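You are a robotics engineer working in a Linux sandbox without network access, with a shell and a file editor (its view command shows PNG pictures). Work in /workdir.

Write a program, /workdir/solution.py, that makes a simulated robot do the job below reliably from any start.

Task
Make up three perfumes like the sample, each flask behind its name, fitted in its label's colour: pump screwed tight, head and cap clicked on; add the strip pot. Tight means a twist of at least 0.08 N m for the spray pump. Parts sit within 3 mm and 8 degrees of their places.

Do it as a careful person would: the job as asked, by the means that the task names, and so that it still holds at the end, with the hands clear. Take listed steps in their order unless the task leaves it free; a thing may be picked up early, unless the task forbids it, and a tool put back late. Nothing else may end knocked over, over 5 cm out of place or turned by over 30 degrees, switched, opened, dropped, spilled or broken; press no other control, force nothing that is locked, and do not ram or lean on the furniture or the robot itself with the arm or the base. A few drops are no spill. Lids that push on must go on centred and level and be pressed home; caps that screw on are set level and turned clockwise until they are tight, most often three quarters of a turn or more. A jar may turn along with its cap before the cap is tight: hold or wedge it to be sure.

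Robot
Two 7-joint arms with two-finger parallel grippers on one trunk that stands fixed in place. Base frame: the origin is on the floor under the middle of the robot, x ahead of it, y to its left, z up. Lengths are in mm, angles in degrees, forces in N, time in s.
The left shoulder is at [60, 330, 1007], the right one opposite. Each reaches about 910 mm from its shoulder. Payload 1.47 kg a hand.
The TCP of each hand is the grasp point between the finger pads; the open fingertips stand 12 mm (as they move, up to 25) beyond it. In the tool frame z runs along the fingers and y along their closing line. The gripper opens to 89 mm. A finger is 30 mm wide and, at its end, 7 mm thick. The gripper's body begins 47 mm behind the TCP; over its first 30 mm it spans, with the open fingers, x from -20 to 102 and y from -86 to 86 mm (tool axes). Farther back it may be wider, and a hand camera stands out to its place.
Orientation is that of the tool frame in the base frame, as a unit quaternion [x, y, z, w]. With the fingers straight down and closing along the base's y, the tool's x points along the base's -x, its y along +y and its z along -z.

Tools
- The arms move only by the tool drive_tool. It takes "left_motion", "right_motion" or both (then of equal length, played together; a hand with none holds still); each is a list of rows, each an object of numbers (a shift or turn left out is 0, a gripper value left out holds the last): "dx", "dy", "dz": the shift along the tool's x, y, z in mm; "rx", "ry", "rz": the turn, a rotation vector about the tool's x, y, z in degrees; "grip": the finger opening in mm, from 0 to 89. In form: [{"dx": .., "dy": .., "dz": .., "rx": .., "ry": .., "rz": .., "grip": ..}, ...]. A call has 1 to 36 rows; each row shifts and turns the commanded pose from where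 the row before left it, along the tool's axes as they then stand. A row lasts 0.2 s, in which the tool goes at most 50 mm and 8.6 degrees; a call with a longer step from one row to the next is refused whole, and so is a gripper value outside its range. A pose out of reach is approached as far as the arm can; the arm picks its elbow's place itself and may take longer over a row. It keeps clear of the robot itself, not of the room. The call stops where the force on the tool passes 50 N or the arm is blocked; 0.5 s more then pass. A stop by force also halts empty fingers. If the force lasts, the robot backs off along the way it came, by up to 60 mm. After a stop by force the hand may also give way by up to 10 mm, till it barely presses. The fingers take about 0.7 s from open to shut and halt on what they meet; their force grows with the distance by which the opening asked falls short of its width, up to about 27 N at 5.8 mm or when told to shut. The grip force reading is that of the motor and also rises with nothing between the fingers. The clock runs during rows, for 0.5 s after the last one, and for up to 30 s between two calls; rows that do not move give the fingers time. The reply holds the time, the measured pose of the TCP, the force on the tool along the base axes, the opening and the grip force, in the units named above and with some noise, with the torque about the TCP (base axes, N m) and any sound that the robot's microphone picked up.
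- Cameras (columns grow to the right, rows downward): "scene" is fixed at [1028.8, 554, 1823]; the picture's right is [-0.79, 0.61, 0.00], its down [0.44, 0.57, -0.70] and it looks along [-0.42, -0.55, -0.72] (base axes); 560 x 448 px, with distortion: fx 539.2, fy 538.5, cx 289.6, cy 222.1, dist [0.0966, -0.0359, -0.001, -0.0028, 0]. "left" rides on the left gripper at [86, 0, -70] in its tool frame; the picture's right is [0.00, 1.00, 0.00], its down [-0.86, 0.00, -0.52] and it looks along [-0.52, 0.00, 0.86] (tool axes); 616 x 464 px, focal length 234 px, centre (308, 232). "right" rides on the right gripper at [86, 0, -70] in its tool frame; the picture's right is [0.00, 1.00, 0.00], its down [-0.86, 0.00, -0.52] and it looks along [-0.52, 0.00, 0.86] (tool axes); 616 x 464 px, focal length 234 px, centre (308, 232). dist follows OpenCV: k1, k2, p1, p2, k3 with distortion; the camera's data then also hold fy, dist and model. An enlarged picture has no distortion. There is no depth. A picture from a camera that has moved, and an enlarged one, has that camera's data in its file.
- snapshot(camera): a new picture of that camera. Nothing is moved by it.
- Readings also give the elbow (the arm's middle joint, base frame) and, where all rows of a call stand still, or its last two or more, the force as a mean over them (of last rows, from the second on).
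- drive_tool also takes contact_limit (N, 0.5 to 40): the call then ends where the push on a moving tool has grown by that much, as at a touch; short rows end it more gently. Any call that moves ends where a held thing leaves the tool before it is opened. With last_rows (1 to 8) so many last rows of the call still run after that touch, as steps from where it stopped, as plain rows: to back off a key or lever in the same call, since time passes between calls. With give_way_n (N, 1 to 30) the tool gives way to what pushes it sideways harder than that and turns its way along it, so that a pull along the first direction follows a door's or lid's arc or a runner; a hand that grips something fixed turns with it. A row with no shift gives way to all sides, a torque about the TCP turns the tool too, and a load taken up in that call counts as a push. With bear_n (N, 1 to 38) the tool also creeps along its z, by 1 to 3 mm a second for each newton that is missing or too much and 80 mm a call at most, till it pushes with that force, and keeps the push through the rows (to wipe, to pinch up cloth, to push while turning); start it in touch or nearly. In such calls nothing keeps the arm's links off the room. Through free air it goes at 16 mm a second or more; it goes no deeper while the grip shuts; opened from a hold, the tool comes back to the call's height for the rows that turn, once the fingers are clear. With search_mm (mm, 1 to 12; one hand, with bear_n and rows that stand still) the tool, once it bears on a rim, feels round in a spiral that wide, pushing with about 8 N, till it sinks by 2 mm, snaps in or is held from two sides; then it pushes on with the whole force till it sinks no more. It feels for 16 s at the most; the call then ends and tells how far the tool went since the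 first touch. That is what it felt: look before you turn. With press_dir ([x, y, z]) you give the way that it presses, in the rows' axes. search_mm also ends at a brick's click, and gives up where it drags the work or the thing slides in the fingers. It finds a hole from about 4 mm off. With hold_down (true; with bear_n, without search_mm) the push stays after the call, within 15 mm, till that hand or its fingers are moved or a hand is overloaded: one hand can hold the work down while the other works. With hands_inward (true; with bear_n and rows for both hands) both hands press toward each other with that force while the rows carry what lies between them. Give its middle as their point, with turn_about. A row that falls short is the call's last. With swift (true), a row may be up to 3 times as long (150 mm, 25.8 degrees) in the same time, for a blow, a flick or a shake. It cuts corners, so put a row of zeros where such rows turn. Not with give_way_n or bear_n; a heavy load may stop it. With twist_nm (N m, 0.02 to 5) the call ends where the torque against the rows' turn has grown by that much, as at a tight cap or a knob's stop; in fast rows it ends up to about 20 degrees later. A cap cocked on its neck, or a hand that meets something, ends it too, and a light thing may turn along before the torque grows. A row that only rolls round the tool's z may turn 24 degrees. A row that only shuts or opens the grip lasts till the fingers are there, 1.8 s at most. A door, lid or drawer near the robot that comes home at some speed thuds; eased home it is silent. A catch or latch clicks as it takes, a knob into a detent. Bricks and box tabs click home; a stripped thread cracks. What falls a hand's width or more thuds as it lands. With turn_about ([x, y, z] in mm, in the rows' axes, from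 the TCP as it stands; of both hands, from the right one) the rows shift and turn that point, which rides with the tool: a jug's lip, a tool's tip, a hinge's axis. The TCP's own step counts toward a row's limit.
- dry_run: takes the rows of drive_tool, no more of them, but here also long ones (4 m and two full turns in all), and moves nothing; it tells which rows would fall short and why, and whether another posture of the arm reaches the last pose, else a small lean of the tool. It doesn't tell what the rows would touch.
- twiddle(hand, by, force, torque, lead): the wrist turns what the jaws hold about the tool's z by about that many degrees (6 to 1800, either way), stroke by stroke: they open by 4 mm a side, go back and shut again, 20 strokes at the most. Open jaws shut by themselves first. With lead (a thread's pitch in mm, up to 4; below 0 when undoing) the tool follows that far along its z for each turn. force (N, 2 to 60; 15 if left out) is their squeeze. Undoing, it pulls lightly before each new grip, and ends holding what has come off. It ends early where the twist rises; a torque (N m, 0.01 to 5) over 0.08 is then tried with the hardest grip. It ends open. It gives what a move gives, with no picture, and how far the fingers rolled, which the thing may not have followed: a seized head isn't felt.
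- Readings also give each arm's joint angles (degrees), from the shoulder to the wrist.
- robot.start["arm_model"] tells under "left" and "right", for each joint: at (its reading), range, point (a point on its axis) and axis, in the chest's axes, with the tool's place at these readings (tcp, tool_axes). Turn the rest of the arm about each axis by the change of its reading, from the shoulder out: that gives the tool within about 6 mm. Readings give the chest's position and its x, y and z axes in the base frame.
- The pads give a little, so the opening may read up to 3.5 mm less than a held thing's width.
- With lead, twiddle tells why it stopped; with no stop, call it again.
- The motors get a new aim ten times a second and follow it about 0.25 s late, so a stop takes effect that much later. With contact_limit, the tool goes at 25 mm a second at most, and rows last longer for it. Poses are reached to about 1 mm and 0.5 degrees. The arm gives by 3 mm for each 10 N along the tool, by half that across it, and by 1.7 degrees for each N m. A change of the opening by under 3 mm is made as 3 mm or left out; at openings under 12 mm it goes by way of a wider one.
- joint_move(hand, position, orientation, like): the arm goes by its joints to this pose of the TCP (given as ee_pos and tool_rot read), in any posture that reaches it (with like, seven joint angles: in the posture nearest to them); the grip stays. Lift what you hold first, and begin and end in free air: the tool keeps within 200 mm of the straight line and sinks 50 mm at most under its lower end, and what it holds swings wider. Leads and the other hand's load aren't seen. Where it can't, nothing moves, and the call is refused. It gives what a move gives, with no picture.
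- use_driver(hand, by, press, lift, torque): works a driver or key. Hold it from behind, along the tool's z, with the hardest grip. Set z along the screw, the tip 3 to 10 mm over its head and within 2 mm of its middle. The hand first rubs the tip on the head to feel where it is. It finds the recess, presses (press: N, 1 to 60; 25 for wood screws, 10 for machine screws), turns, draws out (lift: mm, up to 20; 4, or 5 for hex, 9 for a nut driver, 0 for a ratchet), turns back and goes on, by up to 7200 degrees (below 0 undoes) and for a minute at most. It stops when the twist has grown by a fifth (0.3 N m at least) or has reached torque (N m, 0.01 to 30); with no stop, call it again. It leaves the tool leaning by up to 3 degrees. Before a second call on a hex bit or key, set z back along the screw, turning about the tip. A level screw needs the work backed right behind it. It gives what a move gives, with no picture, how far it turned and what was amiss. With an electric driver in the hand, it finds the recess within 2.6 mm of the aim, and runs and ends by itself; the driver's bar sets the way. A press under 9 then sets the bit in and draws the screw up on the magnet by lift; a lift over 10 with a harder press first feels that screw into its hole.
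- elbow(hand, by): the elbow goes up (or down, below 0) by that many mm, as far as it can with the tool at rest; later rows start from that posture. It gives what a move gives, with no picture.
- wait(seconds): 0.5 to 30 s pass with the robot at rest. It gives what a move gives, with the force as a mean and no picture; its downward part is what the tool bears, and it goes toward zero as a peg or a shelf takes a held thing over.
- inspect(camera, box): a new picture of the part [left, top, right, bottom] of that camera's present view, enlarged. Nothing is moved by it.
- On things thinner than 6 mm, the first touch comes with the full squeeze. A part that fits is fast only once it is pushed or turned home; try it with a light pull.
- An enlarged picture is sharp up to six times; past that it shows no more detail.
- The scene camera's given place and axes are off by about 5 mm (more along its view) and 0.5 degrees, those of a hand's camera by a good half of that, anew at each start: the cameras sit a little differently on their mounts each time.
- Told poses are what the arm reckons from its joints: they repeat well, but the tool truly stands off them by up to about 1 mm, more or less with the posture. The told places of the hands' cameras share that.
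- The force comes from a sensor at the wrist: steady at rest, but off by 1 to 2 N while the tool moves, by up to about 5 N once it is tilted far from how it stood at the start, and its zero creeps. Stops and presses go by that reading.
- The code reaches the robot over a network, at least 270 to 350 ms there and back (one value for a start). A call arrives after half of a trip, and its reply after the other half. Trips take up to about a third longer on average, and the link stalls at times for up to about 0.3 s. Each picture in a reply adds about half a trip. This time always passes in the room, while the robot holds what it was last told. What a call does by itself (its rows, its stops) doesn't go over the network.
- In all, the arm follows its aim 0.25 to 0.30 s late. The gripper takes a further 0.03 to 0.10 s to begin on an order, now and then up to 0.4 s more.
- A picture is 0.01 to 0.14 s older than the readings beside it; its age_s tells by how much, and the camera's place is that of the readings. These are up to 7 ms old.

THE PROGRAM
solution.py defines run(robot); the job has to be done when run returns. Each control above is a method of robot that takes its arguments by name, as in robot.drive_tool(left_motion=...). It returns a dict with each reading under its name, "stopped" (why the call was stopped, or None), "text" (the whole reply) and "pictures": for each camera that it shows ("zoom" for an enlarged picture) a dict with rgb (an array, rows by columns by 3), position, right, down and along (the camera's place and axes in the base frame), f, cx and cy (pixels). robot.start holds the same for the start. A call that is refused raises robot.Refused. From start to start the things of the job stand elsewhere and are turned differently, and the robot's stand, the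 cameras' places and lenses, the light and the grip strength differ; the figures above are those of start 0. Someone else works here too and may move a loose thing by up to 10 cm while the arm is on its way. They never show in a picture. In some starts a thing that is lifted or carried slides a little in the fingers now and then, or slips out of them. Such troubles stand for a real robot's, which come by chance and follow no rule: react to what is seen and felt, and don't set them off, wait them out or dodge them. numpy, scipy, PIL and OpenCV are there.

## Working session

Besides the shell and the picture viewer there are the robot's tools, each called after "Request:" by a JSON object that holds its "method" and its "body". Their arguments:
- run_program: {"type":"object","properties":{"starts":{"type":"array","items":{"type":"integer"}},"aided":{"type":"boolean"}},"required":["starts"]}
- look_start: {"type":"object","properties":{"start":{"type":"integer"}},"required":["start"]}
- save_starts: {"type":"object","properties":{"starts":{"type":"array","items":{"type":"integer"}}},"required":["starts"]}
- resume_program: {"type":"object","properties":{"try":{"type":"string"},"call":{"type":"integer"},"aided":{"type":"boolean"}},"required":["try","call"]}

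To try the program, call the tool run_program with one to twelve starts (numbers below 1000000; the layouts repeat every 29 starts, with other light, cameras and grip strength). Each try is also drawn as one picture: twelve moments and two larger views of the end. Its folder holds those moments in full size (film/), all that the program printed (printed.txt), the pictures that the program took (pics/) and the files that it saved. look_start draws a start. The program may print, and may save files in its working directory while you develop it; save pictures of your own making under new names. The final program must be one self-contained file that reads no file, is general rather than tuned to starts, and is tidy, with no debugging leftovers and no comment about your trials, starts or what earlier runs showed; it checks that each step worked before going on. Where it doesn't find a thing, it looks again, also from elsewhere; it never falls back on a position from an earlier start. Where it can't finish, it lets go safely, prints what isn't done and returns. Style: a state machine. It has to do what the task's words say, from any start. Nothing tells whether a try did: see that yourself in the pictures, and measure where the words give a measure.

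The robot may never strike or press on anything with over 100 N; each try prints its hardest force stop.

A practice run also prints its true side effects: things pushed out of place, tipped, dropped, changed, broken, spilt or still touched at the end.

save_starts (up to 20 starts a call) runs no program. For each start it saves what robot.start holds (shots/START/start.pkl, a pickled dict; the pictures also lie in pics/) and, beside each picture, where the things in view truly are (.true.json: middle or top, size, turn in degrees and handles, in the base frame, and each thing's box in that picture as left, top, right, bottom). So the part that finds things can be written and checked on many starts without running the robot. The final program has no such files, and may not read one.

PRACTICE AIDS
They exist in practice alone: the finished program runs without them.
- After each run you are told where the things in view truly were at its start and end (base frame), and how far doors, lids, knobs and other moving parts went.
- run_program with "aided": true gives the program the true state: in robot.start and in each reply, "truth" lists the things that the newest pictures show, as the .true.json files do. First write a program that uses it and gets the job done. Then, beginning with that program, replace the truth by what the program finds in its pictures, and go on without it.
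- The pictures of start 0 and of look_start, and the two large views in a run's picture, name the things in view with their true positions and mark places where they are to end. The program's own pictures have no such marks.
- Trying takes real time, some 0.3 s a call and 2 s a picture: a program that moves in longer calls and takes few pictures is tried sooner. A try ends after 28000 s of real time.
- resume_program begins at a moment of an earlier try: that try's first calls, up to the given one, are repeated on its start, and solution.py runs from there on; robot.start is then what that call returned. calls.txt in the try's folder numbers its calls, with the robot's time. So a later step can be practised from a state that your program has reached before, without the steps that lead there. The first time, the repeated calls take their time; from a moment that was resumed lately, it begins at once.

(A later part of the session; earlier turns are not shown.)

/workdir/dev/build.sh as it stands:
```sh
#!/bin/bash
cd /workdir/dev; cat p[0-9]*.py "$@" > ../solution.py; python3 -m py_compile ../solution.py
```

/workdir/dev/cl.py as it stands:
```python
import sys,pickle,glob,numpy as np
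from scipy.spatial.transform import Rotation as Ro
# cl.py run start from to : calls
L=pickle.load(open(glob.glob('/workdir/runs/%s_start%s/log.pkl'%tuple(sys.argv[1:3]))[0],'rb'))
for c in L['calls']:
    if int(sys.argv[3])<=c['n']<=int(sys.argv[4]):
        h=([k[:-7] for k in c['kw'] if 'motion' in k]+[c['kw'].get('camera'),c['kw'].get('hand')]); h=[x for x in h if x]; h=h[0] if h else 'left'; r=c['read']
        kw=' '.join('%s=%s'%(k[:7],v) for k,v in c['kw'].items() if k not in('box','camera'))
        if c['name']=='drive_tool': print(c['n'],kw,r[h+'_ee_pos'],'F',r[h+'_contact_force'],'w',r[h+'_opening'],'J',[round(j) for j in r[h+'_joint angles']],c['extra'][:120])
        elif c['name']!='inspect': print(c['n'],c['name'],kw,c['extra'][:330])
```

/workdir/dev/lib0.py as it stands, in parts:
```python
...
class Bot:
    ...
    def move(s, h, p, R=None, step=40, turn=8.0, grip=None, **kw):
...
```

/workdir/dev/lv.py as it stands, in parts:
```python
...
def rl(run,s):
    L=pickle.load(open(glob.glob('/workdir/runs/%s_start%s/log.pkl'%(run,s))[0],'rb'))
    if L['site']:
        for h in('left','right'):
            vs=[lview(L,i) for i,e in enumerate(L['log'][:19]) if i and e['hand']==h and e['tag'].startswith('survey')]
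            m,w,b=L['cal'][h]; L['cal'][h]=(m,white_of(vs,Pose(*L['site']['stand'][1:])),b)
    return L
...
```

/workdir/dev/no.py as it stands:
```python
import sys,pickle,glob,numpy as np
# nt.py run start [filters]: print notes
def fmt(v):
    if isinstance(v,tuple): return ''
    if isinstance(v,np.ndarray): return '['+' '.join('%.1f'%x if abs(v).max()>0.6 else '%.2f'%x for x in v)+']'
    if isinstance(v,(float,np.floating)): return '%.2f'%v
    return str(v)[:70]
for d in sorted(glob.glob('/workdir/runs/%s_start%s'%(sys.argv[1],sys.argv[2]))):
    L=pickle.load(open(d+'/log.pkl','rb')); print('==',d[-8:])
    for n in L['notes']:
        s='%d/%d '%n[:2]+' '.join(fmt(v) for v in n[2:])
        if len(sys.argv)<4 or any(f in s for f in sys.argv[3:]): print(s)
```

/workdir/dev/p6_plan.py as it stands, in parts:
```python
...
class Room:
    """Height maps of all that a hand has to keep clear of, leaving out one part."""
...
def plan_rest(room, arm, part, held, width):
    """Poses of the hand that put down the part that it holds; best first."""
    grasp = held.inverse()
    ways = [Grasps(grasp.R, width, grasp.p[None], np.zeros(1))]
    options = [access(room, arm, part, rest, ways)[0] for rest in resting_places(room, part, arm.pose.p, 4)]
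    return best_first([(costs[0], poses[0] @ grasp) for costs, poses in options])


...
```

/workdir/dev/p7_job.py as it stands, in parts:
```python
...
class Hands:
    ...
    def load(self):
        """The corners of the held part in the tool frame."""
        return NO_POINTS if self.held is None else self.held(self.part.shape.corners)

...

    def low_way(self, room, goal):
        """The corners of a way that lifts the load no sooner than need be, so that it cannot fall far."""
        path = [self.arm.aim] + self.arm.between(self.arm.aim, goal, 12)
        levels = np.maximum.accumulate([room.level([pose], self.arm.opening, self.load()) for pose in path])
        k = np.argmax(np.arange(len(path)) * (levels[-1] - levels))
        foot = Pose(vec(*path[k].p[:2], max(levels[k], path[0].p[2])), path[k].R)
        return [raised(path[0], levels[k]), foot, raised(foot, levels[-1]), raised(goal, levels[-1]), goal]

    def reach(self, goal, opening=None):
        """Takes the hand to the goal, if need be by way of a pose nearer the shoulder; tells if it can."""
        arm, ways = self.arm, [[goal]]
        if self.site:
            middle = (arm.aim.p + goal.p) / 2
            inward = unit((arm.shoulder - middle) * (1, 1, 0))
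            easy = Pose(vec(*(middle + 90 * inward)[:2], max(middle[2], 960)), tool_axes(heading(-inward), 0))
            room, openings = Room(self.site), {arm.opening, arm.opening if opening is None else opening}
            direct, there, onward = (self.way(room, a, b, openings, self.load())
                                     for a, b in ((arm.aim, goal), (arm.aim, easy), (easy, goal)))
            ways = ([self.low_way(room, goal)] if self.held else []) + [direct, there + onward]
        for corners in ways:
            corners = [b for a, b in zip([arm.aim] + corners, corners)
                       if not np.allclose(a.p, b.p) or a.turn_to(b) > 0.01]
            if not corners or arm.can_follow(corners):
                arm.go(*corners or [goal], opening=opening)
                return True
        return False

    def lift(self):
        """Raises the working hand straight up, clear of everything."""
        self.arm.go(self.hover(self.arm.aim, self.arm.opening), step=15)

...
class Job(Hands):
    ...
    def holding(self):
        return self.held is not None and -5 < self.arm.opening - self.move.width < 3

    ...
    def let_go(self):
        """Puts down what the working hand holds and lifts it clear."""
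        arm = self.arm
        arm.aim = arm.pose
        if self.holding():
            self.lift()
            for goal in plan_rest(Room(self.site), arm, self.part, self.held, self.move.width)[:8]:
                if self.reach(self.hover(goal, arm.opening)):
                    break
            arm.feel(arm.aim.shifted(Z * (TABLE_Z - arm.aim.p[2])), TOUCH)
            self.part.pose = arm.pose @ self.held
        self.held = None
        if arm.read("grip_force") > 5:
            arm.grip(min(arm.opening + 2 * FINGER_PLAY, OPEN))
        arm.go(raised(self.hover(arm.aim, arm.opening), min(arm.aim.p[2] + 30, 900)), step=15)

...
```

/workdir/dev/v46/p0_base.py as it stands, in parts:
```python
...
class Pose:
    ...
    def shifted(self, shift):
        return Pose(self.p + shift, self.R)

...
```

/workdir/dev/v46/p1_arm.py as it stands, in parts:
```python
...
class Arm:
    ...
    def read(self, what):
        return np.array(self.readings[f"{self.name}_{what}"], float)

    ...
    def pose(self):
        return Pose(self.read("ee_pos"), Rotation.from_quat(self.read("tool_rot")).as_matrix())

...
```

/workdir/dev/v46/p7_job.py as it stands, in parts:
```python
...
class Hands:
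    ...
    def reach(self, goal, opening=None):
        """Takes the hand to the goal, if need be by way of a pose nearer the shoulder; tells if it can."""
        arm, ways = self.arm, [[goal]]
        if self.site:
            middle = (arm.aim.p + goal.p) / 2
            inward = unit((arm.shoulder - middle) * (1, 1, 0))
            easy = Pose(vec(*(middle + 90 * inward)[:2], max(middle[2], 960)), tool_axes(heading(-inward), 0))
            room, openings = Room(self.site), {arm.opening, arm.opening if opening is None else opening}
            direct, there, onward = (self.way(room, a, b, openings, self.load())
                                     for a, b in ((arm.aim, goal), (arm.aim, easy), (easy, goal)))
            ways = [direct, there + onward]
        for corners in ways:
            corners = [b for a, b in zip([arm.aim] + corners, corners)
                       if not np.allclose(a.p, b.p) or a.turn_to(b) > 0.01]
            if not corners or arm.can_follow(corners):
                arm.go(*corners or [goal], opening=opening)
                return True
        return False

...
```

```bash
cd /workdir/dev
python3 - <<'E'
def rep(a,b):
    global s
    assert s.count(a)==1,(a,s.count(a))
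    s=s.replace(a,b)
s=open('p7_job.py').read()
a=s.index('    def low_way'); b=s.index('    def reach(')
s=s[:a]+s[b:]
rep('''ways = ([self.low_way(room, goal)] if self.held else []) + [direct, there + onward]''','''ways = [direct, there + onward]''')
rep('''        if self.holding():
            self.lift()
            for goal in plan_rest(Room(self.site), arm, self.part, self.held, self.move.width)[:8]:
''','''        if self.holding():
            # The part may have slid in the fingers, so it is carried with room to spare below it.
            held, self.held = self.held, self.held.shifted(-25 * arm.pose.R[2])
            self.lift()
            for goal in plan_rest(Room(self.site), arm, self.part, held, self.move.width)[:8]:
''')
rep('''            self.part.pose = arm.pose @ self.held
        self.held = None''','''            self.part.pose = arm.pose @ held
        self.held = None''')
open('p7_job.py','w').write(s)
E
sed -n '/def let_go/,/def finish/p' p7_job.py
```

```text
    def let_go(self):
        """Puts down what the working hand holds and lifts it clear."""
        arm = self.arm
        arm.aim = arm.pose
        if self.holding():
            # The part may have slid in the fingers, so it is carried with room to spare below it.
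            held, self.held = self.held, self.held.shifted(-25 * arm.pose.R[2])
            self.lift()
            for goal in plan_rest(Room(self.site), arm, self.part, held, self.move.width)[:8]:
                if self.reach(self.hover(goal, arm.opening)):
                    break
            arm.feel(arm.aim.shifted(Z * (TABLE_Z - arm.aim.p[2])), TOUCH)
            self.part.pose = arm.pose @ held
        self.held = None
        if arm.read("grip_force") > 5:
            arm.grip(min(arm.opening + 2 * FINGER_PLAY, OPEN))
        arm.go(raised(self.hover(arm.aim, arm.opening), min(arm.aim.p[2] + 30, 900)), step=15)

    def recover(self):
        if not self.steps:
            return State.SURVEY if self.scans < 4 else State.FINISH
        if self.held is not None and not self.holding():
            # A part that has slipped keeps its turn, since it may now lie in the way of the others.
            self.step.tries -= 1
        self.let_go()
        return State.SCAN if self.scans < MAX_SCANS else State.FINISH

    def finish(self):
```

```bash
cd /workdir/dev; ./build.sh dbg.py
```

```text
(no output)
```

Request:
{"method": "run_program", "body": {"starts": [248,250,251,252,253,254,255,256,257,258,259,260], "aided": true}}

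```text
start 248: the program ran to its end; ended at 1022 s after 563 calls; force stops 0; side effects: none; picture: runs/036_start248/film.png
truly, at the start (base frame, mm): iris flask middle [671.0, 80.0, 799.0], turned 133.0 degrees; cedar flask middle [736.0, 90.0, 799.0], turned -110.0 degrees; rose flask middle [596.0, 90.0, 799.0], turned -82.0 degrees; strip pot middle [730.0, -237.0, 809.0], turned 144.0 degrees; spray pump middle [733.0, -290.0, 805.0], turned -90.0 degrees; spray head middle [587.0, -355.0, 774.0], turned -90.0 degrees; flask cap middle [736.0, 168.0, 786.0], turned -90.0 degrees; spray pump middle [597.0, -290.0, 805.0], turned -90.0 degrees; spray head middle [637.0, -355.0, 774.0], turned -90.0 degrees; flask cap middle [652.0, 170.0, 782.0], turned 11.0 degrees; spray pump middle [665.0, -290.0, 805.0], turned -90.0 degrees; spray head middle [687.0, -355.0, 774.0], turned -90.0 degrees; flask cap middle [596.0, 187.0, 782.0], turned -2.0 degrees; perfume stand middle [642.0, -100.0, 779.0], turned -90.0 degrees; craft board middle [665.0, -100.0, 787.0], turned -90.0 degrees; sample spray middle [752.0, -68.0, 818.0], turned -90.0 degrees
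truly, at the end (base frame, mm): iris flask middle [655.0, -8.0, 807.0], turned 90.0 degrees; cedar flask middle [655.0, -74.0, 807.0], turned -90.0 degrees; rose flask middle [655.0, -140.0, 807.0], turned -90.0 degrees; strip pot middle [654.0, -202.0, 817.0], turned -128.0 degrees; spray pump middle [655.0, -8.0, 819.0], turned -158.0 degrees; flask cap middle [655.0, -8.0, 847.0], turned -179.0 degrees; spray pump middle [655.0, -74.0, 819.0], turned -18.0 degrees; flask cap middle [655.0, -74.0, 847.0], turned -179.0 degrees; spray pump middle [655.0, -140.0, 819.0], turned -12.0 degrees; flask cap middle [655.0, -140.0, 847.0], turned -154.0 degrees
truly, parts that move: palette lid turns from 0 (shut) to 115 (open) degrees: -0 at the start, -0 to -0 on the way, -0 at the end; right bench drawer slides from 0 (shut) to 280 (open) mm: 0 at the start, 0 to 0 on the way, 0 at the end; left bench drawer slides from 0 (shut) to 280 (open) mm: 0 at the start, 0 to 0 on the way, 0 at the end
done: three perfumes and the strip pot are on the stand
calls 563 t 1021.8 cpu 61

start 250: the program ran to its end; ended at 1491 s after 924 calls; force stops 0; side effects: pf head gold on the floor; picture: runs/036_start250/film.png
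truly, at the start (base frame, mm): iris flask middle [615.0, 90.0, 799.0], turned -75.0 degrees; cedar flask middle [691.0, 79.0, 799.0], turned 12.0 degrees; rose flask middle [553.0, 75.0, 799.0], turned -78.0 degrees; strip pot middle [720.0, -404.0, 809.0], turned -164.0 degrees; spray pump middle [684.0, -290.0, 805.0], turned -90.0 degrees; spray head middle [538.0, -355.0, 774.0], turned -90.0 degrees; flask cap middle [686.0, 168.0, 786.0], turned -90.0 degrees; spray pump middle [548.0, -290.0, 805.0], turned -90.0 degrees; spray head middle [588.0, -355.0, 774.0], turned -90.0 degrees; flask cap middle [616.0, 168.0, 786.0], turned -90.0 degrees; spray pump middle [616.0, -290.0, 805.0], turned -90.0 degrees; flask cap middle [546.0, 168.0, 786.0], turned -90.0 degrees; nail polish cap middle [760.0, 311.0, 799.0], turned -88.0 degrees
truly, at the end (base frame, mm): iris flask middle [605.0, -8.0, 807.0], turned -88.0 degrees; cedar flask middle [606.0, -74.0, 807.0], turned -90.0 degrees; rose flask middle [605.0, -140.0, 807.0], turned -89.0 degrees; strip pot middle [605.0, -201.0, 817.0], turned -102.0 degrees; spray pump middle [605.0, -8.0, 819.0], turned -87.0 degrees; flask cap middle [686.0, 168.0, 786.0], turned -90.0 degrees; spray pump middle [606.0, -74.0, 819.0], turned -150.0 degrees; flask cap middle [606.0, -74.0, 847.0], turned -163.0 degrees; spray pump middle [605.0, -140.0, 819.0], turned -14.0 degrees; flask cap middle [605.0, -140.0, 847.0], turned -30.0 degrees
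truly, parts that move: palette lid turns from 0 (shut) to 115 (open) degrees: -0 at the start, -0 to -0 on the way, -0 at the end; middle bench drawer slides from 0 (shut) to 280 (open) mm: 0 at the start, 0 to 0 on the way, 0 at the end; right bench drawer slides from 0 (shut) to 280 (open) mm: 0 at the start, 0 to 0 on the way, 0 at the end; face brush head turns from 0 (shut) to 360 (open) degrees: 0 at the start, 0 to 0 on the way, 0 at the end; left bench drawer slides from 0 (shut) to 280 (open) mm: 0 at the start, 0 to 0 on the way, 0 at the end
[308] carry: the right hand was stopped: stopped in row 10 (right hand): the held thing left the tool; the commanded pose is now the measured one
look: the gold head is not where it was seen
look: the gold head is not where it was seen
look: the gold head is not where it was seen
look: the gold head is not where it was seen
look: the gold head is not where it was seen
look: the gold head is not where it was seen
look: the gold head is not where it was seen
look: the gold head is not where it was seen
look: the gold head is not where it was seen
look: the gold head is not where it was seen
not done: gold head, gold cap
calls 924 t 1490.6 cpu 131

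start 251: the program ran to its end; ended at 1044 s after 556 calls; force stops 0; side effects: none; picture: runs/036_start251/film.png
truly, at the start (base frame, mm): iris flask middle [666.0, 140.0, 799.0], turned -75.0 degrees; cedar flask middle [736.0, 140.0, 799.0], turned -110.0 degrees; rose flask middle [587.0, 132.0, 799.0], turned -58.0 degrees; strip pot middle [850.0, -247.0, 775.0], turned -94.0 degrees; spray pump middle [733.0, -240.0, 805.0], turned -90.0 degrees; spray head middle [590.0, -290.0, 774.0], turned -82.0 degrees; flask cap middle [736.0, 218.0, 786.0], turned -90.0 degrees; spray pump middle [597.0, -240.0, 805.0], turned -90.0 degrees; spray head middle [637.0, -305.0, 774.0], turned -90.0 degrees; flask cap middle [666.0, 218.0, 786.0], turned -90.0 degrees; spray pump middle [665.0, -240.0, 805.0], turned -90.0 degrees; spray head middle [684.0, -295.0, 774.0], turned -117.0 degrees; flask cap middle [583.0, 228.0, 782.0], turned -164.0 degrees; perfume stand middle [642.0, -50.0, 779.0], turned -90.0 degrees; craft board middle [665.0, -50.0, 787.0], turned -90.0 degrees; sample spray middle [752.0, -18.0, 818.0], turned -90.0 degrees
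truly, at the end (base frame, mm): iris flask middle [655.0, 41.0, 807.0], turned -90.0 degrees; cedar flask middle [655.0, -25.0, 807.0], turned -91.0 degrees; rose flask middle [654.0, -90.0, 807.0], turned -90.0 degrees; strip pot middle [653.0, -152.0, 817.0], turned -94.0 degrees; spray pump middle [655.0, 41.0, 819.0], turned -86.0 degrees; spray head middle [655.0, 41.0, 853.0], turned 22.0 degrees; flask cap middle [655.0, 41.0, 847.0], turned 179.0 degrees; spray pump middle [655.0, -25.0, 819.0], turned -92.0 degrees; flask cap middle [655.0, -25.0, 847.0], turned -163.0 degrees; spray pump middle [654.0, -90.0, 819.0], turned -43.0 degrees; flask cap middle [654.0, -90.0, 847.0], turned -165.0 degrees
truly, parts that move: palette lid turns from 0 (shut) to 115 (open) degrees: -0 at the start, -0 to -0 on the way, -0 at the end; right bench drawer slides from 0 (shut) to 280 (open) mm: 0 at the start, 0 to 0 on the way, 0 at the end; left bench drawer slides from 0 (shut) to 280 (open) mm: 0 at the start, 0 to 0 on the way, 0 at the end; face brush head turns from 0 (shut) to 360 (open) degrees: 0 at the start, 0 to 0 on the way, 0 at the end; face brush button slides from 0 (shut) to 2 (open) mm: -0 at the start, -0 to -0 on the way, -0 at the end
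done: three perfumes and the strip pot are on the stand
calls 556 t 1044.2 cpu 60

start 252: the program ran to its end; ended at 1021 s after 546 calls; force stops 0; side effects: none; picture: runs/036_start252/film.png
truly, at the start (base frame, mm): iris flask middle [616.0, 240.0, 799.0], turned -75.0 degrees; cedar flask middle [686.0, 240.0, 799.0], turned -110.0 degrees; rose flask middle [546.0, 240.0, 799.0], turned -82.0 degrees; strip pot middle [685.0, -364.0, 801.0], turned 176.0 degrees; spray pump middle [683.0, -140.0, 805.0], turned -90.0 degrees; spray head middle [553.0, -203.0, 774.0], turned -28.0 degrees; flask cap middle [686.0, 318.0, 786.0], turned -90.0 degrees; spray pump middle [547.0, -140.0, 805.0], turned -90.0 degrees; spray head middle [587.0, -205.0, 774.0], turned -90.0 degrees; flask cap middle [605.0, 323.0, 782.0], turned -157.0 degrees; spray pump middle [604.0, -169.0, 779.0], turned 135.0 degrees; spray head middle [637.0, -205.0, 774.0], turned -90.0 degrees; flask cap middle [541.0, 334.0, 782.0], turned -75.0 degrees; perfume stand middle [593.0, 50.0, 779.0], turned -90.0 degrees; craft board middle [615.0, 50.0, 787.0], turned -90.0 degrees
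truly, at the end (base frame, mm): iris flask middle [605.0, 142.0, 807.0], turned -90.0 degrees; cedar flask middle [604.0, 75.0, 807.0], turned -91.0 degrees; rose flask middle [605.0, 9.0, 807.0], turned -91.0 degrees; strip pot middle [604.0, -53.0, 817.0], turned -22.0 degrees; flask cap middle [605.0, 142.0, 847.0], turned -122.0 degrees; flask cap middle [604.0, 75.0, 847.0], turned 102.0 degrees; flask cap middle [605.0, 9.0, 847.0], turned -124.0 degrees
truly, parts that move: palette lid turns from 0 (shut) to 115 (open) degrees: -0 at the start, -0 to -0 on the way, -0 at the end; right bench drawer slides from 0 (shut) to 280 (open) mm: 0 at the start, 0 to 0 on the way, 0 at the end; face brush head turns from 0 (shut) to 360 (open) degrees: 0 at the start, 0 to 0 on the way, 0 at the end; left bench drawer slides from 0 (shut) to 280 (open) mm: 0 at the start, 0 to 0 on the way, 0 at the end
done: three perfumes and the strip pot are on the stand
calls 546 t 1021.0 cpu 59

start 253: the program ran to its end; ended at 1094 s after 595 calls; force stops 0; side effects: none; picture: runs/036_start253/film.png
truly, at the start (base frame, mm): iris flask middle [619.0, 173.0, 799.0], turned 97.0 degrees; cedar flask middle [686.0, 190.0, 799.0], turned -110.0 degrees; rose flask middle [565.0, 172.0, 799.0], turned -23.0 degrees; strip pot middle [802.0, -151.0, 775.0], turned 88.0 degrees; spray pump middle [683.0, -190.0, 805.0], turned -90.0 degrees; spray head middle [537.0, -255.0, 774.0], turned -90.0 degrees; flask cap middle [686.0, 268.0, 786.0], turned -90.0 degrees; spray pump middle [547.0, -190.0, 805.0], turned -90.0 degrees; spray head middle [587.0, -255.0, 774.0], turned -90.0 degrees; flask cap middle [620.0, 278.0, 782.0], turned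 -130.0 degrees; spray pump middle [615.0, -190.0, 805.0], turned -90.0 degrees; spray head middle [620.0, -241.0, 774.0], turned -116.0 degrees; flask cap middle [554.0, 284.0, 782.0], turned -156.0 degrees; perfume stand middle [592.0, 0.0, 779.0], turned -90.0 degrees; craft board middle [615.0, 0.0, 787.0], turned -90.0 degrees; sample spray middle [703.0, 32.0, 818.0], turned -90.0 degrees
truly, at the end (base frame, mm): iris flask middle [605.0, 92.0, 807.0], turned 90.0 degrees; cedar flask middle [606.0, 26.0, 807.0], turned 90.0 degrees; rose flask middle [606.0, -40.0, 807.0], turned -90.0 degrees; strip pot middle [605.0, -102.0, 817.0], turned 105.0 degrees; spray pump middle [605.0, 92.0, 819.0], turned -58.0 degrees; spray head middle [605.0, 92.0, 852.0], turned -35.0 degrees; flask cap middle [605.0, 92.0, 847.0], turned -135.0 degrees; spray pump middle [606.0, 26.0, 819.0], turned -160.0 degrees; flask cap middle [606.0, 26.0, 847.0], turned 70.0 degrees; spray pump middle [606.0, -40.0, 819.0], turned -15.0 degrees; flask cap middle [606.0, -40.0, 847.0], turned 163.0 degrees
truly, parts that move: palette lid turns from 0 (shut) to 115 (open) degrees: -0 at the start, -0 to -0 on the way, -0 at the end; right bench drawer slides from 0 (shut) to 280 (open) mm: 0 at the start, 0 to 0 on the way, 0 at the end; left bench drawer slides from 0 (shut) to 280 (open) mm: 0 at the start, 0 to 0 on the way, 0 at the end; face brush head turns from 0 (shut) to 360 (open) degrees: 0 at the start, 0 to 0 on the way, 0 at the end
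[112] carry: the left hand was stopped: stopped in row 5 (left hand): the held thing left the tool; the commanded pose is now the measured one
done: three perfumes and the strip pot are on the stand
calls 595 t 1093.9 cpu 79

start 254: the program ran to its end; ended at 1544 s after 870 calls; force stops 0; side effects: none; picture: runs/036_start254/film.png
truly, at the start (base frame, mm): iris flask middle [716.0, 140.0, 799.0], turned -75.0 degrees; cedar flask middle [767.0, 136.0, 799.0], turned 74.0 degrees; rose flask middle [633.0, 134.0, 799.0], turned 6.0 degrees; strip pot middle [734.0, -425.0, 775.0], turned 2.0 degrees; spray pump middle [783.0, -240.0, 805.0], turned -90.0 degrees; spray head middle [637.0, -305.0, 774.0], turned -90.0 degrees; flask cap middle [774.0, 232.0, 782.0], turned 116.0 degrees; spray pump middle [647.0, -240.0, 805.0], turned -90.0 degrees; spray head middle [687.0, -305.0, 774.0], turned -90.0 degrees; flask cap middle [698.0, 235.0, 782.0], turned 158.0 degrees; spray pump middle [715.0, -240.0, 805.0], turned -90.0 degrees; flask cap middle [646.0, 218.0, 786.0], turned -90.0 degrees
truly, at the end (base frame, mm): iris flask middle [705.0, 42.0, 807.0], turned -91.0 degrees; cedar flask middle [705.0, -24.0, 807.0], turned 90.0 degrees; rose flask middle [705.0, -90.0, 807.0], turned 90.0 degrees; strip pot middle [704.0, -152.0, 817.0], turned -168.0 degrees; spray pump middle [705.0, 42.0, 819.0], turned -90.0 degrees; spray head middle [705.0, 42.0, 853.0], turned -114.0 degrees; flask cap middle [705.0, 42.0, 847.0], turned 97.0 degrees; spray pump middle [216.0, -2.0, 56.0], turned -59.0 degrees; spray head middle [688.0, -305.0, 774.0], turned -90.0 degrees; flask cap middle [695.0, 234.0, 783.0], turned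 -158.0 degrees; spray pump middle [705.0, -90.0, 819.0], turned -167.0 degrees; flask cap middle [705.0, -90.0, 847.0], turned -179.0 degrees
truly, parts that move: palette lid turns from 0 (shut) to 115 (open) degrees: -0 at the start, -0 to -0 on the way, -0 at the end; middle bench drawer slides from 0 (shut) to 280 (open) mm: 0 at the start, 0 to 0 on the way, 0 at the end; right bench drawer slides from 0 (shut) to 280 (open) mm: 0 at the start, 0 to 0 on the way, 0 at the end; face brush head turns from 0 (shut) to 360 (open) degrees: 0 at the start, 0 to 0 on the way, 0 at the end; left bench drawer slides from 0 (shut) to 280 (open) mm: 0 at the start, 0 to 0 on the way, 0 at the end
[262] screw: the black pump is not between the fingers
look: the black pump is not where it was seen
look: the black pump is not where it was seen
look: the black pump is not where it was seen
look: the black pump is not where it was seen
look: the black pump is not where it was seen
look: the black pump is not where it was seen
not done: black pump, black head, black cap
calls 870 t 1544.2 cpu 197

start 255: the program ran to its end; ended at 1073 s after 564 calls; force stops 0; side effects: none; picture: runs/036_start255/film.png
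truly, at the start (base frame, mm): iris flask middle [616.0, 90.0, 799.0], turned -75.0 degrees; cedar flask middle [672.0, 110.0, 799.0], turned -12.0 degrees; rose flask middle [552.0, 110.0, 799.0], turned -123.0 degrees; strip pot middle [652.0, -469.0, 775.0], turned 2.0 degrees; spray pump middle [702.0, -260.0, 778.0], turned 79.0 degrees; spray head middle [537.0, -355.0, 774.0], turned -90.0 degrees; flask cap middle [686.0, 168.0, 786.0], turned -90.0 degrees; spray pump middle [547.0, -290.0, 805.0], turned -90.0 degrees; spray head middle [587.0, -355.0, 774.0], turned -90.0 degrees; flask cap middle [626.0, 165.0, 782.0], turned 167.0 degrees; spray pump middle [615.0, -290.0, 805.0], turned -90.0 degrees; spray head middle [637.0, -355.0, 774.0], turned -90.0 degrees; flask cap middle [546.0, 168.0, 786.0], turned -90.0 degrees; perfume stand middle [592.0, -100.0, 779.0], turned -90.0 degrees; craft board middle [615.0, -100.0, 787.0], turned -90.0 degrees; sample spray middle [702.0, -68.0, 818.0], turned -90.0 degrees
truly, at the end (base frame, mm): iris flask middle [606.0, -8.0, 807.0], turned -90.0 degrees; cedar flask middle [605.0, -74.0, 807.0], turned 90.0 degrees; rose flask middle [605.0, -140.0, 807.0], turned -90.0 degrees; strip pot middle [604.0, -201.0, 817.0], turned -169.0 degrees; spray pump middle [606.0, -8.0, 819.0], turned 86.0 degrees; spray head middle [606.0, -8.0, 852.0], turned -156.0 degrees; flask cap middle [606.0, -8.0, 847.0], turned -134.0 degrees; spray pump middle [605.0, -74.0, 819.0], turned -5.0 degrees; flask cap middle [605.0, -74.0, 847.0], turned 65.0 degrees; spray pump middle [605.0, -140.0, 819.0], turned -162.0 degrees; flask cap middle [605.0, -140.0, 847.0], turned -90.0 degrees
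truly, parts that move: palette lid turns from 0 (shut) to 115 (open) degrees: -0 at the start, -0 to -0 on the way, -0 at the end; right bench drawer slides from 0 (shut) to 280 (open) mm: 0 at the start, 0 to 0 on the way, 0 at the end; left bench drawer slides from 0 (shut) to 280 (open) mm: 0 at the start, 0 to 0 on the way, 0 at the end
done: three perfumes and the strip pot are on the stand
calls 564 t 1072.6 cpu 60

start 256: the program ran to its end; ended at 944 s after 522 calls; force stops 0; side effects: none; picture: runs/036_start256/film.png
truly, at the start (base frame, mm): iris flask middle [651.0, 186.0, 799.0], turned -115.0 degrees; cedar flask middle [736.0, 190.0, 799.0], turned -110.0 degrees; rose flask middle [596.0, 190.0, 799.0], turned -82.0 degrees; strip pot middle [566.0, -315.0, 809.0], turned 176.0 degrees; spray pump middle [733.0, -190.0, 805.0], turned -90.0 degrees; spray head middle [587.0, -255.0, 774.0], turned -90.0 degrees; flask cap middle [723.0, 284.0, 782.0], turned -174.0 degrees; spray pump middle [597.0, -190.0, 805.0], turned -90.0 degrees; spray head middle [637.0, -255.0, 774.0], turned -90.0 degrees; flask cap middle [666.0, 268.0, 786.0], turned -90.0 degrees; spray pump middle [665.0, -190.0, 805.0], turned -90.0 degrees; spray head middle [691.0, -242.0, 774.0], turned 141.0 degrees; flask cap middle [612.0, 280.0, 782.0], turned -6.0 degrees; perfume stand middle [642.0, 0.0, 779.0], turned -90.0 degrees; craft board middle [665.0, 0.0, 787.0], turned -90.0 degrees; sample spray middle [753.0, 32.0, 818.0], turned -90.0 degrees
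truly, at the end (base frame, mm): iris flask middle [655.0, 91.0, 807.0], turned -89.0 degrees; cedar flask middle [655.0, 25.0, 807.0], turned -90.0 degrees; rose flask middle [654.0, -41.0, 807.0], turned -90.0 degrees; strip pot middle [654.0, -102.0, 817.0], turned -108.0 degrees; spray pump middle [655.0, 91.0, 819.0], turned -107.0 degrees; spray head middle [655.0, 91.0, 852.0], turned -4.0 degrees; flask cap middle [655.0, 91.0, 847.0], turned 64.0 degrees; spray pump middle [655.0, 25.0, 819.0], turned -31.0 degrees; flask cap middle [655.0, 25.0, 847.0], turned -156.0 degrees; spray pump middle [654.0, -41.0, 819.0], turned 61.0 degrees; flask cap middle [654.0, -41.0, 847.0], turned -136.0 degrees
truly, parts that move: palette lid turns from 0 (shut) to 115 (open) degrees: -0 at the start, -0 to -0 on the way, -0 at the end; right bench drawer slides from 0 (shut) to 280 (open) mm: 0 at the start, 0 to 0 on the way, 0 at the end; left bench drawer slides from 0 (shut) to 280 (open) mm: 0 at the start, 0 to 0 on the way, 0 at the end
done: three perfumes and the strip pot are on the stand
calls 522 t 943.9 cpu 50

start 257: the program ran to its end; ended at 977 s after 523 calls; force stops 0; side effects: none; picture: runs/036_start257/film.png
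truly, at the start (base frame, mm): iris flask middle [672.0, 208.0, 799.0], turned 17.0 degrees; cedar flask middle [736.0, 190.0, 799.0], turned -110.0 degrees; rose flask middle [595.0, 190.0, 799.0], turned -82.0 degrees; strip pot middle [715.0, -64.0, 809.0], turned 84.0 degrees; spray pump middle [734.0, -190.0, 805.0], turned -90.0 degrees; spray head middle [588.0, -255.0, 774.0], turned -90.0 degrees; flask cap middle [736.0, 268.0, 786.0], turned -90.0 degrees; spray pump middle [598.0, -190.0, 805.0], turned -90.0 degrees; spray head middle [638.0, -255.0, 774.0], turned -90.0 degrees; flask cap middle [666.0, 268.0, 786.0], turned -90.0 degrees; spray pump middle [666.0, -190.0, 805.0], turned -90.0 degrees; flask cap middle [596.0, 268.0, 786.0], turned -90.0 degrees
truly, at the end (base frame, mm): iris flask middle [655.0, 91.0, 807.0], turned 90.0 degrees; cedar flask middle [655.0, 25.0, 807.0], turned -90.0 degrees; rose flask middle [655.0, -40.0, 807.0], turned -90.0 degrees; strip pot middle [655.0, -102.0, 817.0], turned 131.0 degrees; spray pump middle [655.0, 91.0, 819.0], turned -119.0 degrees; spray head middle [655.0, 91.0, 852.0], turned -136.0 degrees; flask cap middle [655.0, 91.0, 847.0], turned -177.0 degrees; spray pump middle [655.0, 25.0, 819.0], turned 45.0 degrees; flask cap middle [655.0, 25.0, 847.0], turned -150.0 degrees; spray pump middle [655.0, -40.0, 819.0], turned -92.0 degrees; flask cap middle [655.0, -40.0, 847.0], turned -92.0 degrees
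truly, parts that move: palette lid turns from 0 (shut) to 115 (open) degrees: -0 at the start, -0 to -0 on the way, -0 at the end; middle bench drawer slides from 0 (shut) to 280 (open) mm: 0 at the start, 0 to 0 on the way, 0 at the end; right bench drawer slides from 0 (shut) to 280 (open) mm: 0 at the start, 0 to 0 on the way, 0 at the end; left bench drawer slides from 0 (shut) to 280 (open) mm: 0 at the start, 0 to 0 on the way, 0 at the end
done: three perfumes and the strip pot are on the stand
calls 523 t 976.8 cpu 52

start 258: the program ran to its end; ended at 1015 s after 549 calls; force stops 0; side effects: none; picture: runs/036_start258/film.png
truly, at the start (base frame, mm): iris flask middle [616.0, 140.0, 799.0], turned -75.0 degrees; cedar flask middle [686.0, 140.0, 799.0], turned -110.0 degrees; rose flask middle [546.0, 140.0, 799.0], turned -82.0 degrees; strip pot middle [674.0, -340.0, 809.0], turned -85.0 degrees; spray pump middle [683.0, -240.0, 805.0], turned -90.0 degrees; spray head middle [537.0, -305.0, 774.0], turned -90.0 degrees; flask cap middle [686.0, 218.0, 786.0], turned -90.0 degrees; spray pump middle [529.0, -218.0, 779.0], turned 35.0 degrees; spray head middle [587.0, -305.0, 774.0], turned -90.0 degrees; flask cap middle [616.0, 218.0, 786.0], turned -90.0 degrees; spray pump middle [615.0, -240.0, 805.0], turned -90.0 degrees; spray head middle [637.0, -305.0, 774.0], turned -90.0 degrees; flask cap middle [536.0, 221.0, 782.0], turned -107.0 degrees; perfume stand middle [592.0, -50.0, 779.0], turned -90.0 degrees; craft board middle [615.0, -50.0, 787.0], turned -90.0 degrees; sample spray middle [702.0, -18.0, 818.0], turned -90.0 degrees
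truly, at the end (base frame, mm): iris flask middle [605.0, 41.0, 807.0], turned -90.0 degrees; cedar flask middle [605.0, -25.0, 807.0], turned -89.0 degrees; rose flask middle [605.0, -90.0, 807.0], turned -90.0 degrees; strip pot middle [605.0, -152.0, 817.0], turned -26.0 degrees; spray pump middle [605.0, 41.0, 819.0], turned 171.0 degrees; spray head middle [605.0, 41.0, 852.0], turned -175.0 degrees; flask cap middle [605.0, 41.0, 847.0], turned -149.0 degrees; spray pump middle [605.0, -25.0, 819.0], turned -164.0 degrees; flask cap middle [605.0, -25.0, 847.0], turned -60.0 degrees; spray pump middle [605.0, -90.0, 819.0], turned -72.0 degrees; flask cap middle [605.0, -90.0, 847.0], turned -63.0 degrees
truly, parts that move: palette lid turns from 0 (shut) to 115 (open) degrees: -0 at the start, -0 to -0 on the way, -0 at the end; right bench drawer slides from 0 (shut) to 280 (open) mm: 0 at the start, 0 to 0 on the way, 0 at the end; left bench drawer slides from 0 (shut) to 280 (open) mm: 0 at the start, 0 to 0 on the way, 0 at the end; face brush head turns from 0 (shut) to 360 (open) degrees: 0 at the start, 0 to 0 on the way, 0 at the end
done: three perfumes and the strip pot are on the stand
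calls 549 t 1015.0 cpu 59

start 259: the program ran to its end; ended at 1041 s after 560 calls; force stops 0; side effects: none; picture: runs/036_start259/film.png
truly, at the start (base frame, mm): iris flask middle [616.0, 140.0, 799.0], turned -75.0 degrees; cedar flask middle [697.0, 126.0, 799.0], turned -40.0 degrees; rose flask middle [565.0, 121.0, 799.0], turned 69.0 degrees; strip pot middle [797.0, -178.0, 776.0], turned -84.0 degrees; spray pump middle [683.0, -240.0, 805.0], turned -90.0 degrees; spray head middle [559.0, -294.0, 774.0], turned 70.0 degrees; flask cap middle [686.0, 218.0, 786.0], turned -90.0 degrees; spray pump middle [547.0, -240.0, 805.0], turned -90.0 degrees; spray head middle [601.0, -312.0, 774.0], turned 162.0 degrees; flask cap middle [616.0, 218.0, 786.0], turned -90.0 degrees; spray pump middle [615.0, -240.0, 805.0], turned -90.0 degrees; spray head middle [637.0, -305.0, 774.0], turned -90.0 degrees; flask cap middle [553.0, 205.0, 782.0], turned -70.0 degrees
truly, at the end (base frame, mm): iris flask middle [605.0, 42.0, 807.0], turned -90.0 degrees; cedar flask middle [605.0, -24.0, 807.0], turned -89.0 degrees; rose flask middle [605.0, -90.0, 807.0], turned 90.0 degrees; strip pot middle [604.0, -151.0, 817.0], turned -64.0 degrees; spray pump middle [605.0, 42.0, 819.0], turned -30.0 degrees; flask cap middle [605.0, 42.0, 847.0], turned -120.0 degrees; spray pump middle [605.0, -24.0, 819.0], turned -76.0 degrees; flask cap middle [605.0, -24.0, 847.0], turned -83.0 degrees; spray pump middle [605.0, -90.0, 819.0], turned -43.0 degrees; flask cap middle [605.0, -90.0, 847.0], turned -134.0 degrees
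truly, parts that move: palette lid turns from 0 (shut) to 115 (open) degrees: -0 at the start, -0 to -0 on the way, -0 at the end; right bench drawer slides from 0 (shut) to 280 (open) mm: 0 at the start, 0 to 0 on the way, 0 at the end; left bench drawer slides from 0 (shut) to 280 (open) mm: 0 at the start, 0 to 0 on the way, 0 at the end; face brush head turns from 0 (shut) to 360 (open) degrees: 0 at the start, 0 to 0 on the way, 0 at the end
done: three perfumes and the strip pot are on the stand
calls 560 t 1041.1 cpu 60

start 260: the program ran to its end; ended at 4469 s after 2419 calls; force stops 0; side effects: none; picture: runs/036_start260/film.png
truly, at the start (base frame, mm): iris flask middle [616.0, 240.0, 799.0], turned -75.0 degrees; cedar flask middle [686.0, 240.0, 799.0], turned -110.0 degrees; rose flask middle [546.0, 240.0, 799.0], turned -82.0 degrees; strip pot middle [729.0, -361.0, 801.0], turned 13.0 degrees; spray pump middle [683.0, -140.0, 805.0], turned -90.0 degrees; spray head middle [537.0, -205.0, 774.0], turned -90.0 degrees; flask cap middle [697.0, 337.0, 782.0], turned 179.0 degrees; spray pump middle [547.0, -140.0, 805.0], turned -90.0 degrees; spray head middle [590.0, -214.0, 774.0], turned 111.0 degrees; flask cap middle [616.0, 318.0, 786.0], turned -90.0 degrees; spray pump middle [615.0, -140.0, 805.0], turned -90.0 degrees; spray head middle [637.0, -205.0, 774.0], turned -90.0 degrees; flask cap middle [546.0, 318.0, 786.0], turned -90.0 degrees; perfume stand middle [593.0, 50.0, 779.0], turned -90.0 degrees; craft board middle [615.0, 50.0, 787.0], turned -90.0 degrees; sample spray middle [703.0, 82.0, 818.0], turned -90.0 degrees
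truly, at the end (base frame, mm): iris flask middle [501.0, 78.0, 807.0], turned -29.0 degrees; cedar flask middle [558.0, 45.0, 807.0], turned -29.0 degrees; rose flask middle [616.0, 12.0, 807.0], turned -30.0 degrees; strip pot middle [552.0, 459.0, 802.0], turned -84.0 degrees; spray pump middle [501.0, 78.0, 819.0], turned -74.0 degrees; spray head middle [552.0, 231.0, 774.0], turned 17.0 degrees; flask cap middle [695.0, 345.0, 783.0], turned -88.0 degrees; spray pump middle [558.0, 45.0, 819.0], turned -53.0 degrees; spray head middle [603.0, -220.0, 774.0], turned -148.0 degrees; flask cap middle [614.0, 329.0, 786.0], turned -88.0 degrees; spray pump middle [616.0, 12.0, 819.0], turned -134.0 degrees; spray head middle [527.0, -141.0, 774.0], turned 102.0 degrees; flask cap middle [544.0, 327.0, 786.0], turned -88.0 degrees
truly, parts that move: palette lid turns from 0 (shut) to 115 (open) degrees: -0 at the start, -0 to -0 on the way, -0 at the end; right bench drawer slides from 0 (shut) to 280 (open) mm: 0 at the start, 0 to 0 on the way, 0 at the end; face brush head turns from 0 (shut) to 360 (open) degrees: 0 at the start, 0 to 0 on the way, 0 at the end; left bench drawer slides from 0 (shut) to 280 (open) mm: 0 at the start, 0 to 0 on the way, 0 at the end
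 where it was seen
[363] set: the black head does not go to its place
[366] recover: the right hand was stopped: stopped in row 13 (right hand): the held thing left the tool; the commanded pose is now the measured one
look: the blue glass flask is not where it was seen
look: the blue glass flask is not where it was seen
look: the blue glass flask is not where it was seen
look: the blue glass flask is not where it was seen
look: the blue glass flask is not where it was seen
[736] push: the red head is not on its flask
[783] set: the gold head does not go to its place
look: the yellow glass flask is not where it was seen
plan: there is no way to take the yellow glass flask now
plan: there is no way to take the yellow glass flask now
plan: there is no way to take the yellow glass flask now
plan: there is no way to take the yellow glass flask now
plan: there is no way to take the yellow glass flask now
plan: there is no way to take the yellow glass flask now
plan: there is no way to take the yellow glass flask now
plan: there is no way to take the yellow glass flask now
plan: there is no way to take the yellow glass flask now
plan: there is no way to take the yellow glass flask now
look: the red head is not where it was seen
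look: the red head is not where it was seen
look: the red head is not where it was seen
look: the red head is not where it was seen
look: the red head is not where it was seen
look: the red head is not where it was seen
look: the red head is not where it was seen
look: the red head is not where it was seen
look: the red head is not where it was seen
[1332] set: the strip pot does not go to its place
[1379] carry: the right hand was stopped: stopped in row 5 (right hand): the held thing left the tool; the commanded pose is now the measured one
[1467] set: the strip pot does not go to its place
[1557] set: the strip pot does not go to its place
[1647] set: the strip pot does not go to its place
[1739] set: the strip pot does not go to its place
[1829] set: the strip pot does not go to its place
[1922] set: the strip pot does not go to its place
[2014] set: the strip pot does not go to its place
[2103] set: the strip pot does not go to its place
[2195] set: the strip pot does not go to its place
[2288] set: the strip pot does not go to its place
[2378] set: the strip pot does not go to its place
not done: yellow glass flask, gold head, gold cap, blue glass flask, black head, black cap, red head, red cap, strip pot
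calls 2419 t 4468.6 cpu 888
```

```bash
cd /workdir/dev; head -c 500 ../runs/036_start260/printed.txt; python3 - <<'E'
import pickle
L=pickle.load(open('/workdir/runs/036_start260/log.pkl','rb'))
last=None
print(list(L['log'][5]['truth'][0].keys()) if isinstance(L['log'][5]['truth'],list) else L['log'][5]['truth'].keys())
for i,e in enumerate(L['log'][:70]):
    t=e['truth'] or []
    t=t if isinstance(t,list) else sum(t.values(),[])
    for x in t:
        if 'stand' in x['name']:
            s={k:v for k,v in x.items() if k not in('name','box') and 'size' not in k and 'box' not in k}
            key=str(s)
            if key!=last: print(i,e['n'],e['tag'],key[:150])
            last=key
E
python3 no.py 036 254 'black pump' | head -12 | cut -c1-150
```

```text
look: the gold head is not where it was seen
[363] set: the black head does not go to its place
[366] recover: the right hand was stopped: stopped in row 13 (right hand): the held thing left the tool; the commanded pose is now the measured one
look: the blue glass flask is not where it was seen
look: the blue glass flask is not where it was seen
look: the blue glass flask is not where it was seen
look: the blue glass flask is not where it was seen
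look: the blue glass flask is not where it was s['name', 'centre', 'size', 'yaw', 'tilt', 'foot_top_z']
0 5 survey  {'centre': [593.0, 50.0, 779.0], 'yaw': -90.0, 'tilt': 0, 'foot_top_z': [768.0, 790.0]}
26 100 check blue glass flask {'centre': [592.0, 50.0, 779.0], 'yaw': -90.0, 'tilt': 0, 'foot_top_z': [768.0, 790.0]}
34 189 look black pump {'centre': [593.0, 50.0, 779.0], 'yaw': -90.0, 'tilt': 0, 'foot_top_z': [768.0, 790.0]}
37 252 look red pump {'centre': [592.0, 50.0, 779.0], 'yaw': -90.0, 'tilt': 0, 'foot_top_z': [768.0, 790.0]}
40 315 look gold head {'centre': [574.0, 22.0, 779.0], 'yaw': -30.0, 'tilt': 0, 'foot_top_z': [768.0, 790.0]}
== start254
209/34 look black pump 0.98 [0.33 -0.12 0.00] 
212/34 plan black pump 0 r5.0 20/-71>20/-28 w21
213/35 there black pump 0.96 [-0.27 0.02 0.00] 1.00 
215/36 there black pump 0.92 [0.10 -0.01 -0.01] 1.00 
216/36 grip black pump 21.80 21.40
220/36 set black pump 0 [2.4 -0.7 35.1]
223/36 set black pump 1 [-0.5 -0.1 7.1]
227/36 nudged black pump 7.11
230/36 set black pump 2 [1.3 -0.1 7.3]
234/36 nudged black pump 7.11
237/36 set black pump 3 [0.8 0.2 7.6]
```

```bash
cd /workdir/dev; python3 cl.py 036 260 305 314 | cut -c1-170; python3 no.py 036 254 'black pump' | sed -n 13,24p | cut -c1-100; python3 - <<'E'
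from lv import *
L=rl('036',260)
for i in (39,40):
    print(i,[(x['name'][:10],x['centre'],x['yaw']) for x in L['log'][i]['truth'] if any(k in x['name'] for k in('board','stand','sample','head'))][:7])
E
python3 lv.py 2 0.7 036:260:40,41,45 036:254:37
```

```text
305 left_mo=6 [605.6, 8.8, 856.1] F [0.3, -0.5, 0.6] w 29.6 J [35, 38, -6, 82, 5, 60, 73] 
306 left_mo=1 [606.4, 7.0, 857.5] F [2.0, -3.0, 1.7] w 21.7 J [35, 38, -6, 82, 4, 60, 73] 
307 left_mo=19 twist_n=0.15 [606.4, 7.8, 856.7] F [1.4, -1.2, -0.1] w 21.3 J [33, 38, -3, 83, 2, 59, 59] stopped in row 4 (left hand): the torque grew by the amount asked
308 left_mo=1 [606.8, 8.4, 856.2] F [0.3, -0.4, 0.0] w 29.6 J [33, 38, -3, 83, 2, 59, 59] 
309 left_mo=2 [606.2, 8.6, 884.0] F [0.0, 0.0, -0.2] w 29.6 J [33, 36, -3, 81, 2, 63, 59] 
310 dry_run left_mo=3 every row is in reach
311 left_mo=21 [337.2, 469.4, 1080.6] F [0.2, 0.0, 0.0] w 29.6 J [13, -38, -27, 127, -16, 88, -8] 
312 left_mo=1 [340.6, 469.9, 1080.5] F [-0.1, 0.1, 0.5] w 29.6 J [13, -38, -27, 127, -16, 88, -8] 
313 dry_run right_m=3 every row is in reach
314 right_m=14 [484.7, -189.0, 904.2] F [0.1, -0.2, 0.0] w 29.6 J [36, -8, -15, 142, -27, 33, 58] 
241/36 nudged black pump 7.51
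244/36 set black pump 4 [0.9 0.0 6.6]
248/36 nudged black pump 6.31
251/36 set black pump 5 [1.1 -0.6 7.3]
255/36 nudged black pump 7.31
262/36 TROUBLE SCREW the black pump is not between the fingers
375/48 look black pump 0.00 [-3.8 -4.8 0.0] 
462/73 look black pump 0.13 [1.5 6.1 -0.0] 
493/82 look black pump 0.00 [0.4 -2.0 0.0] 
529/91 look black pump 0.15 [6.4 -4.5 -0.0] 
589/108 look black pump 0.00 [-5.2 -6.4 -0.0] 
620/117 look black pump 0.15 [4.2 -1.4 0.0] 
39 [('spray head', [537.0, -205.0, 774.0], -90.0), ('spray head', [589.0, -214.0, 774.0], 111.0), ('spray head', [637.0, -205.0, 774.0], -90.0), ('craft boar', [615.0, 50.0, 787.0], -90.0), ('perfume st', [592.0, 50.0, 779.0], -90.0)]
40 [('spray head', [554.0, -196.0, 774.0], -88.0), ('spray head', [606.0, -203.0, 774.0], 113.0), ('spray head', [654.0, -192.0, 774.0], -88.0), ('perfume st', [574.0, 22.0, 779.0], -30.0), ('craft boar', [622.0, 62.0, 787.0], -88.0)]
```

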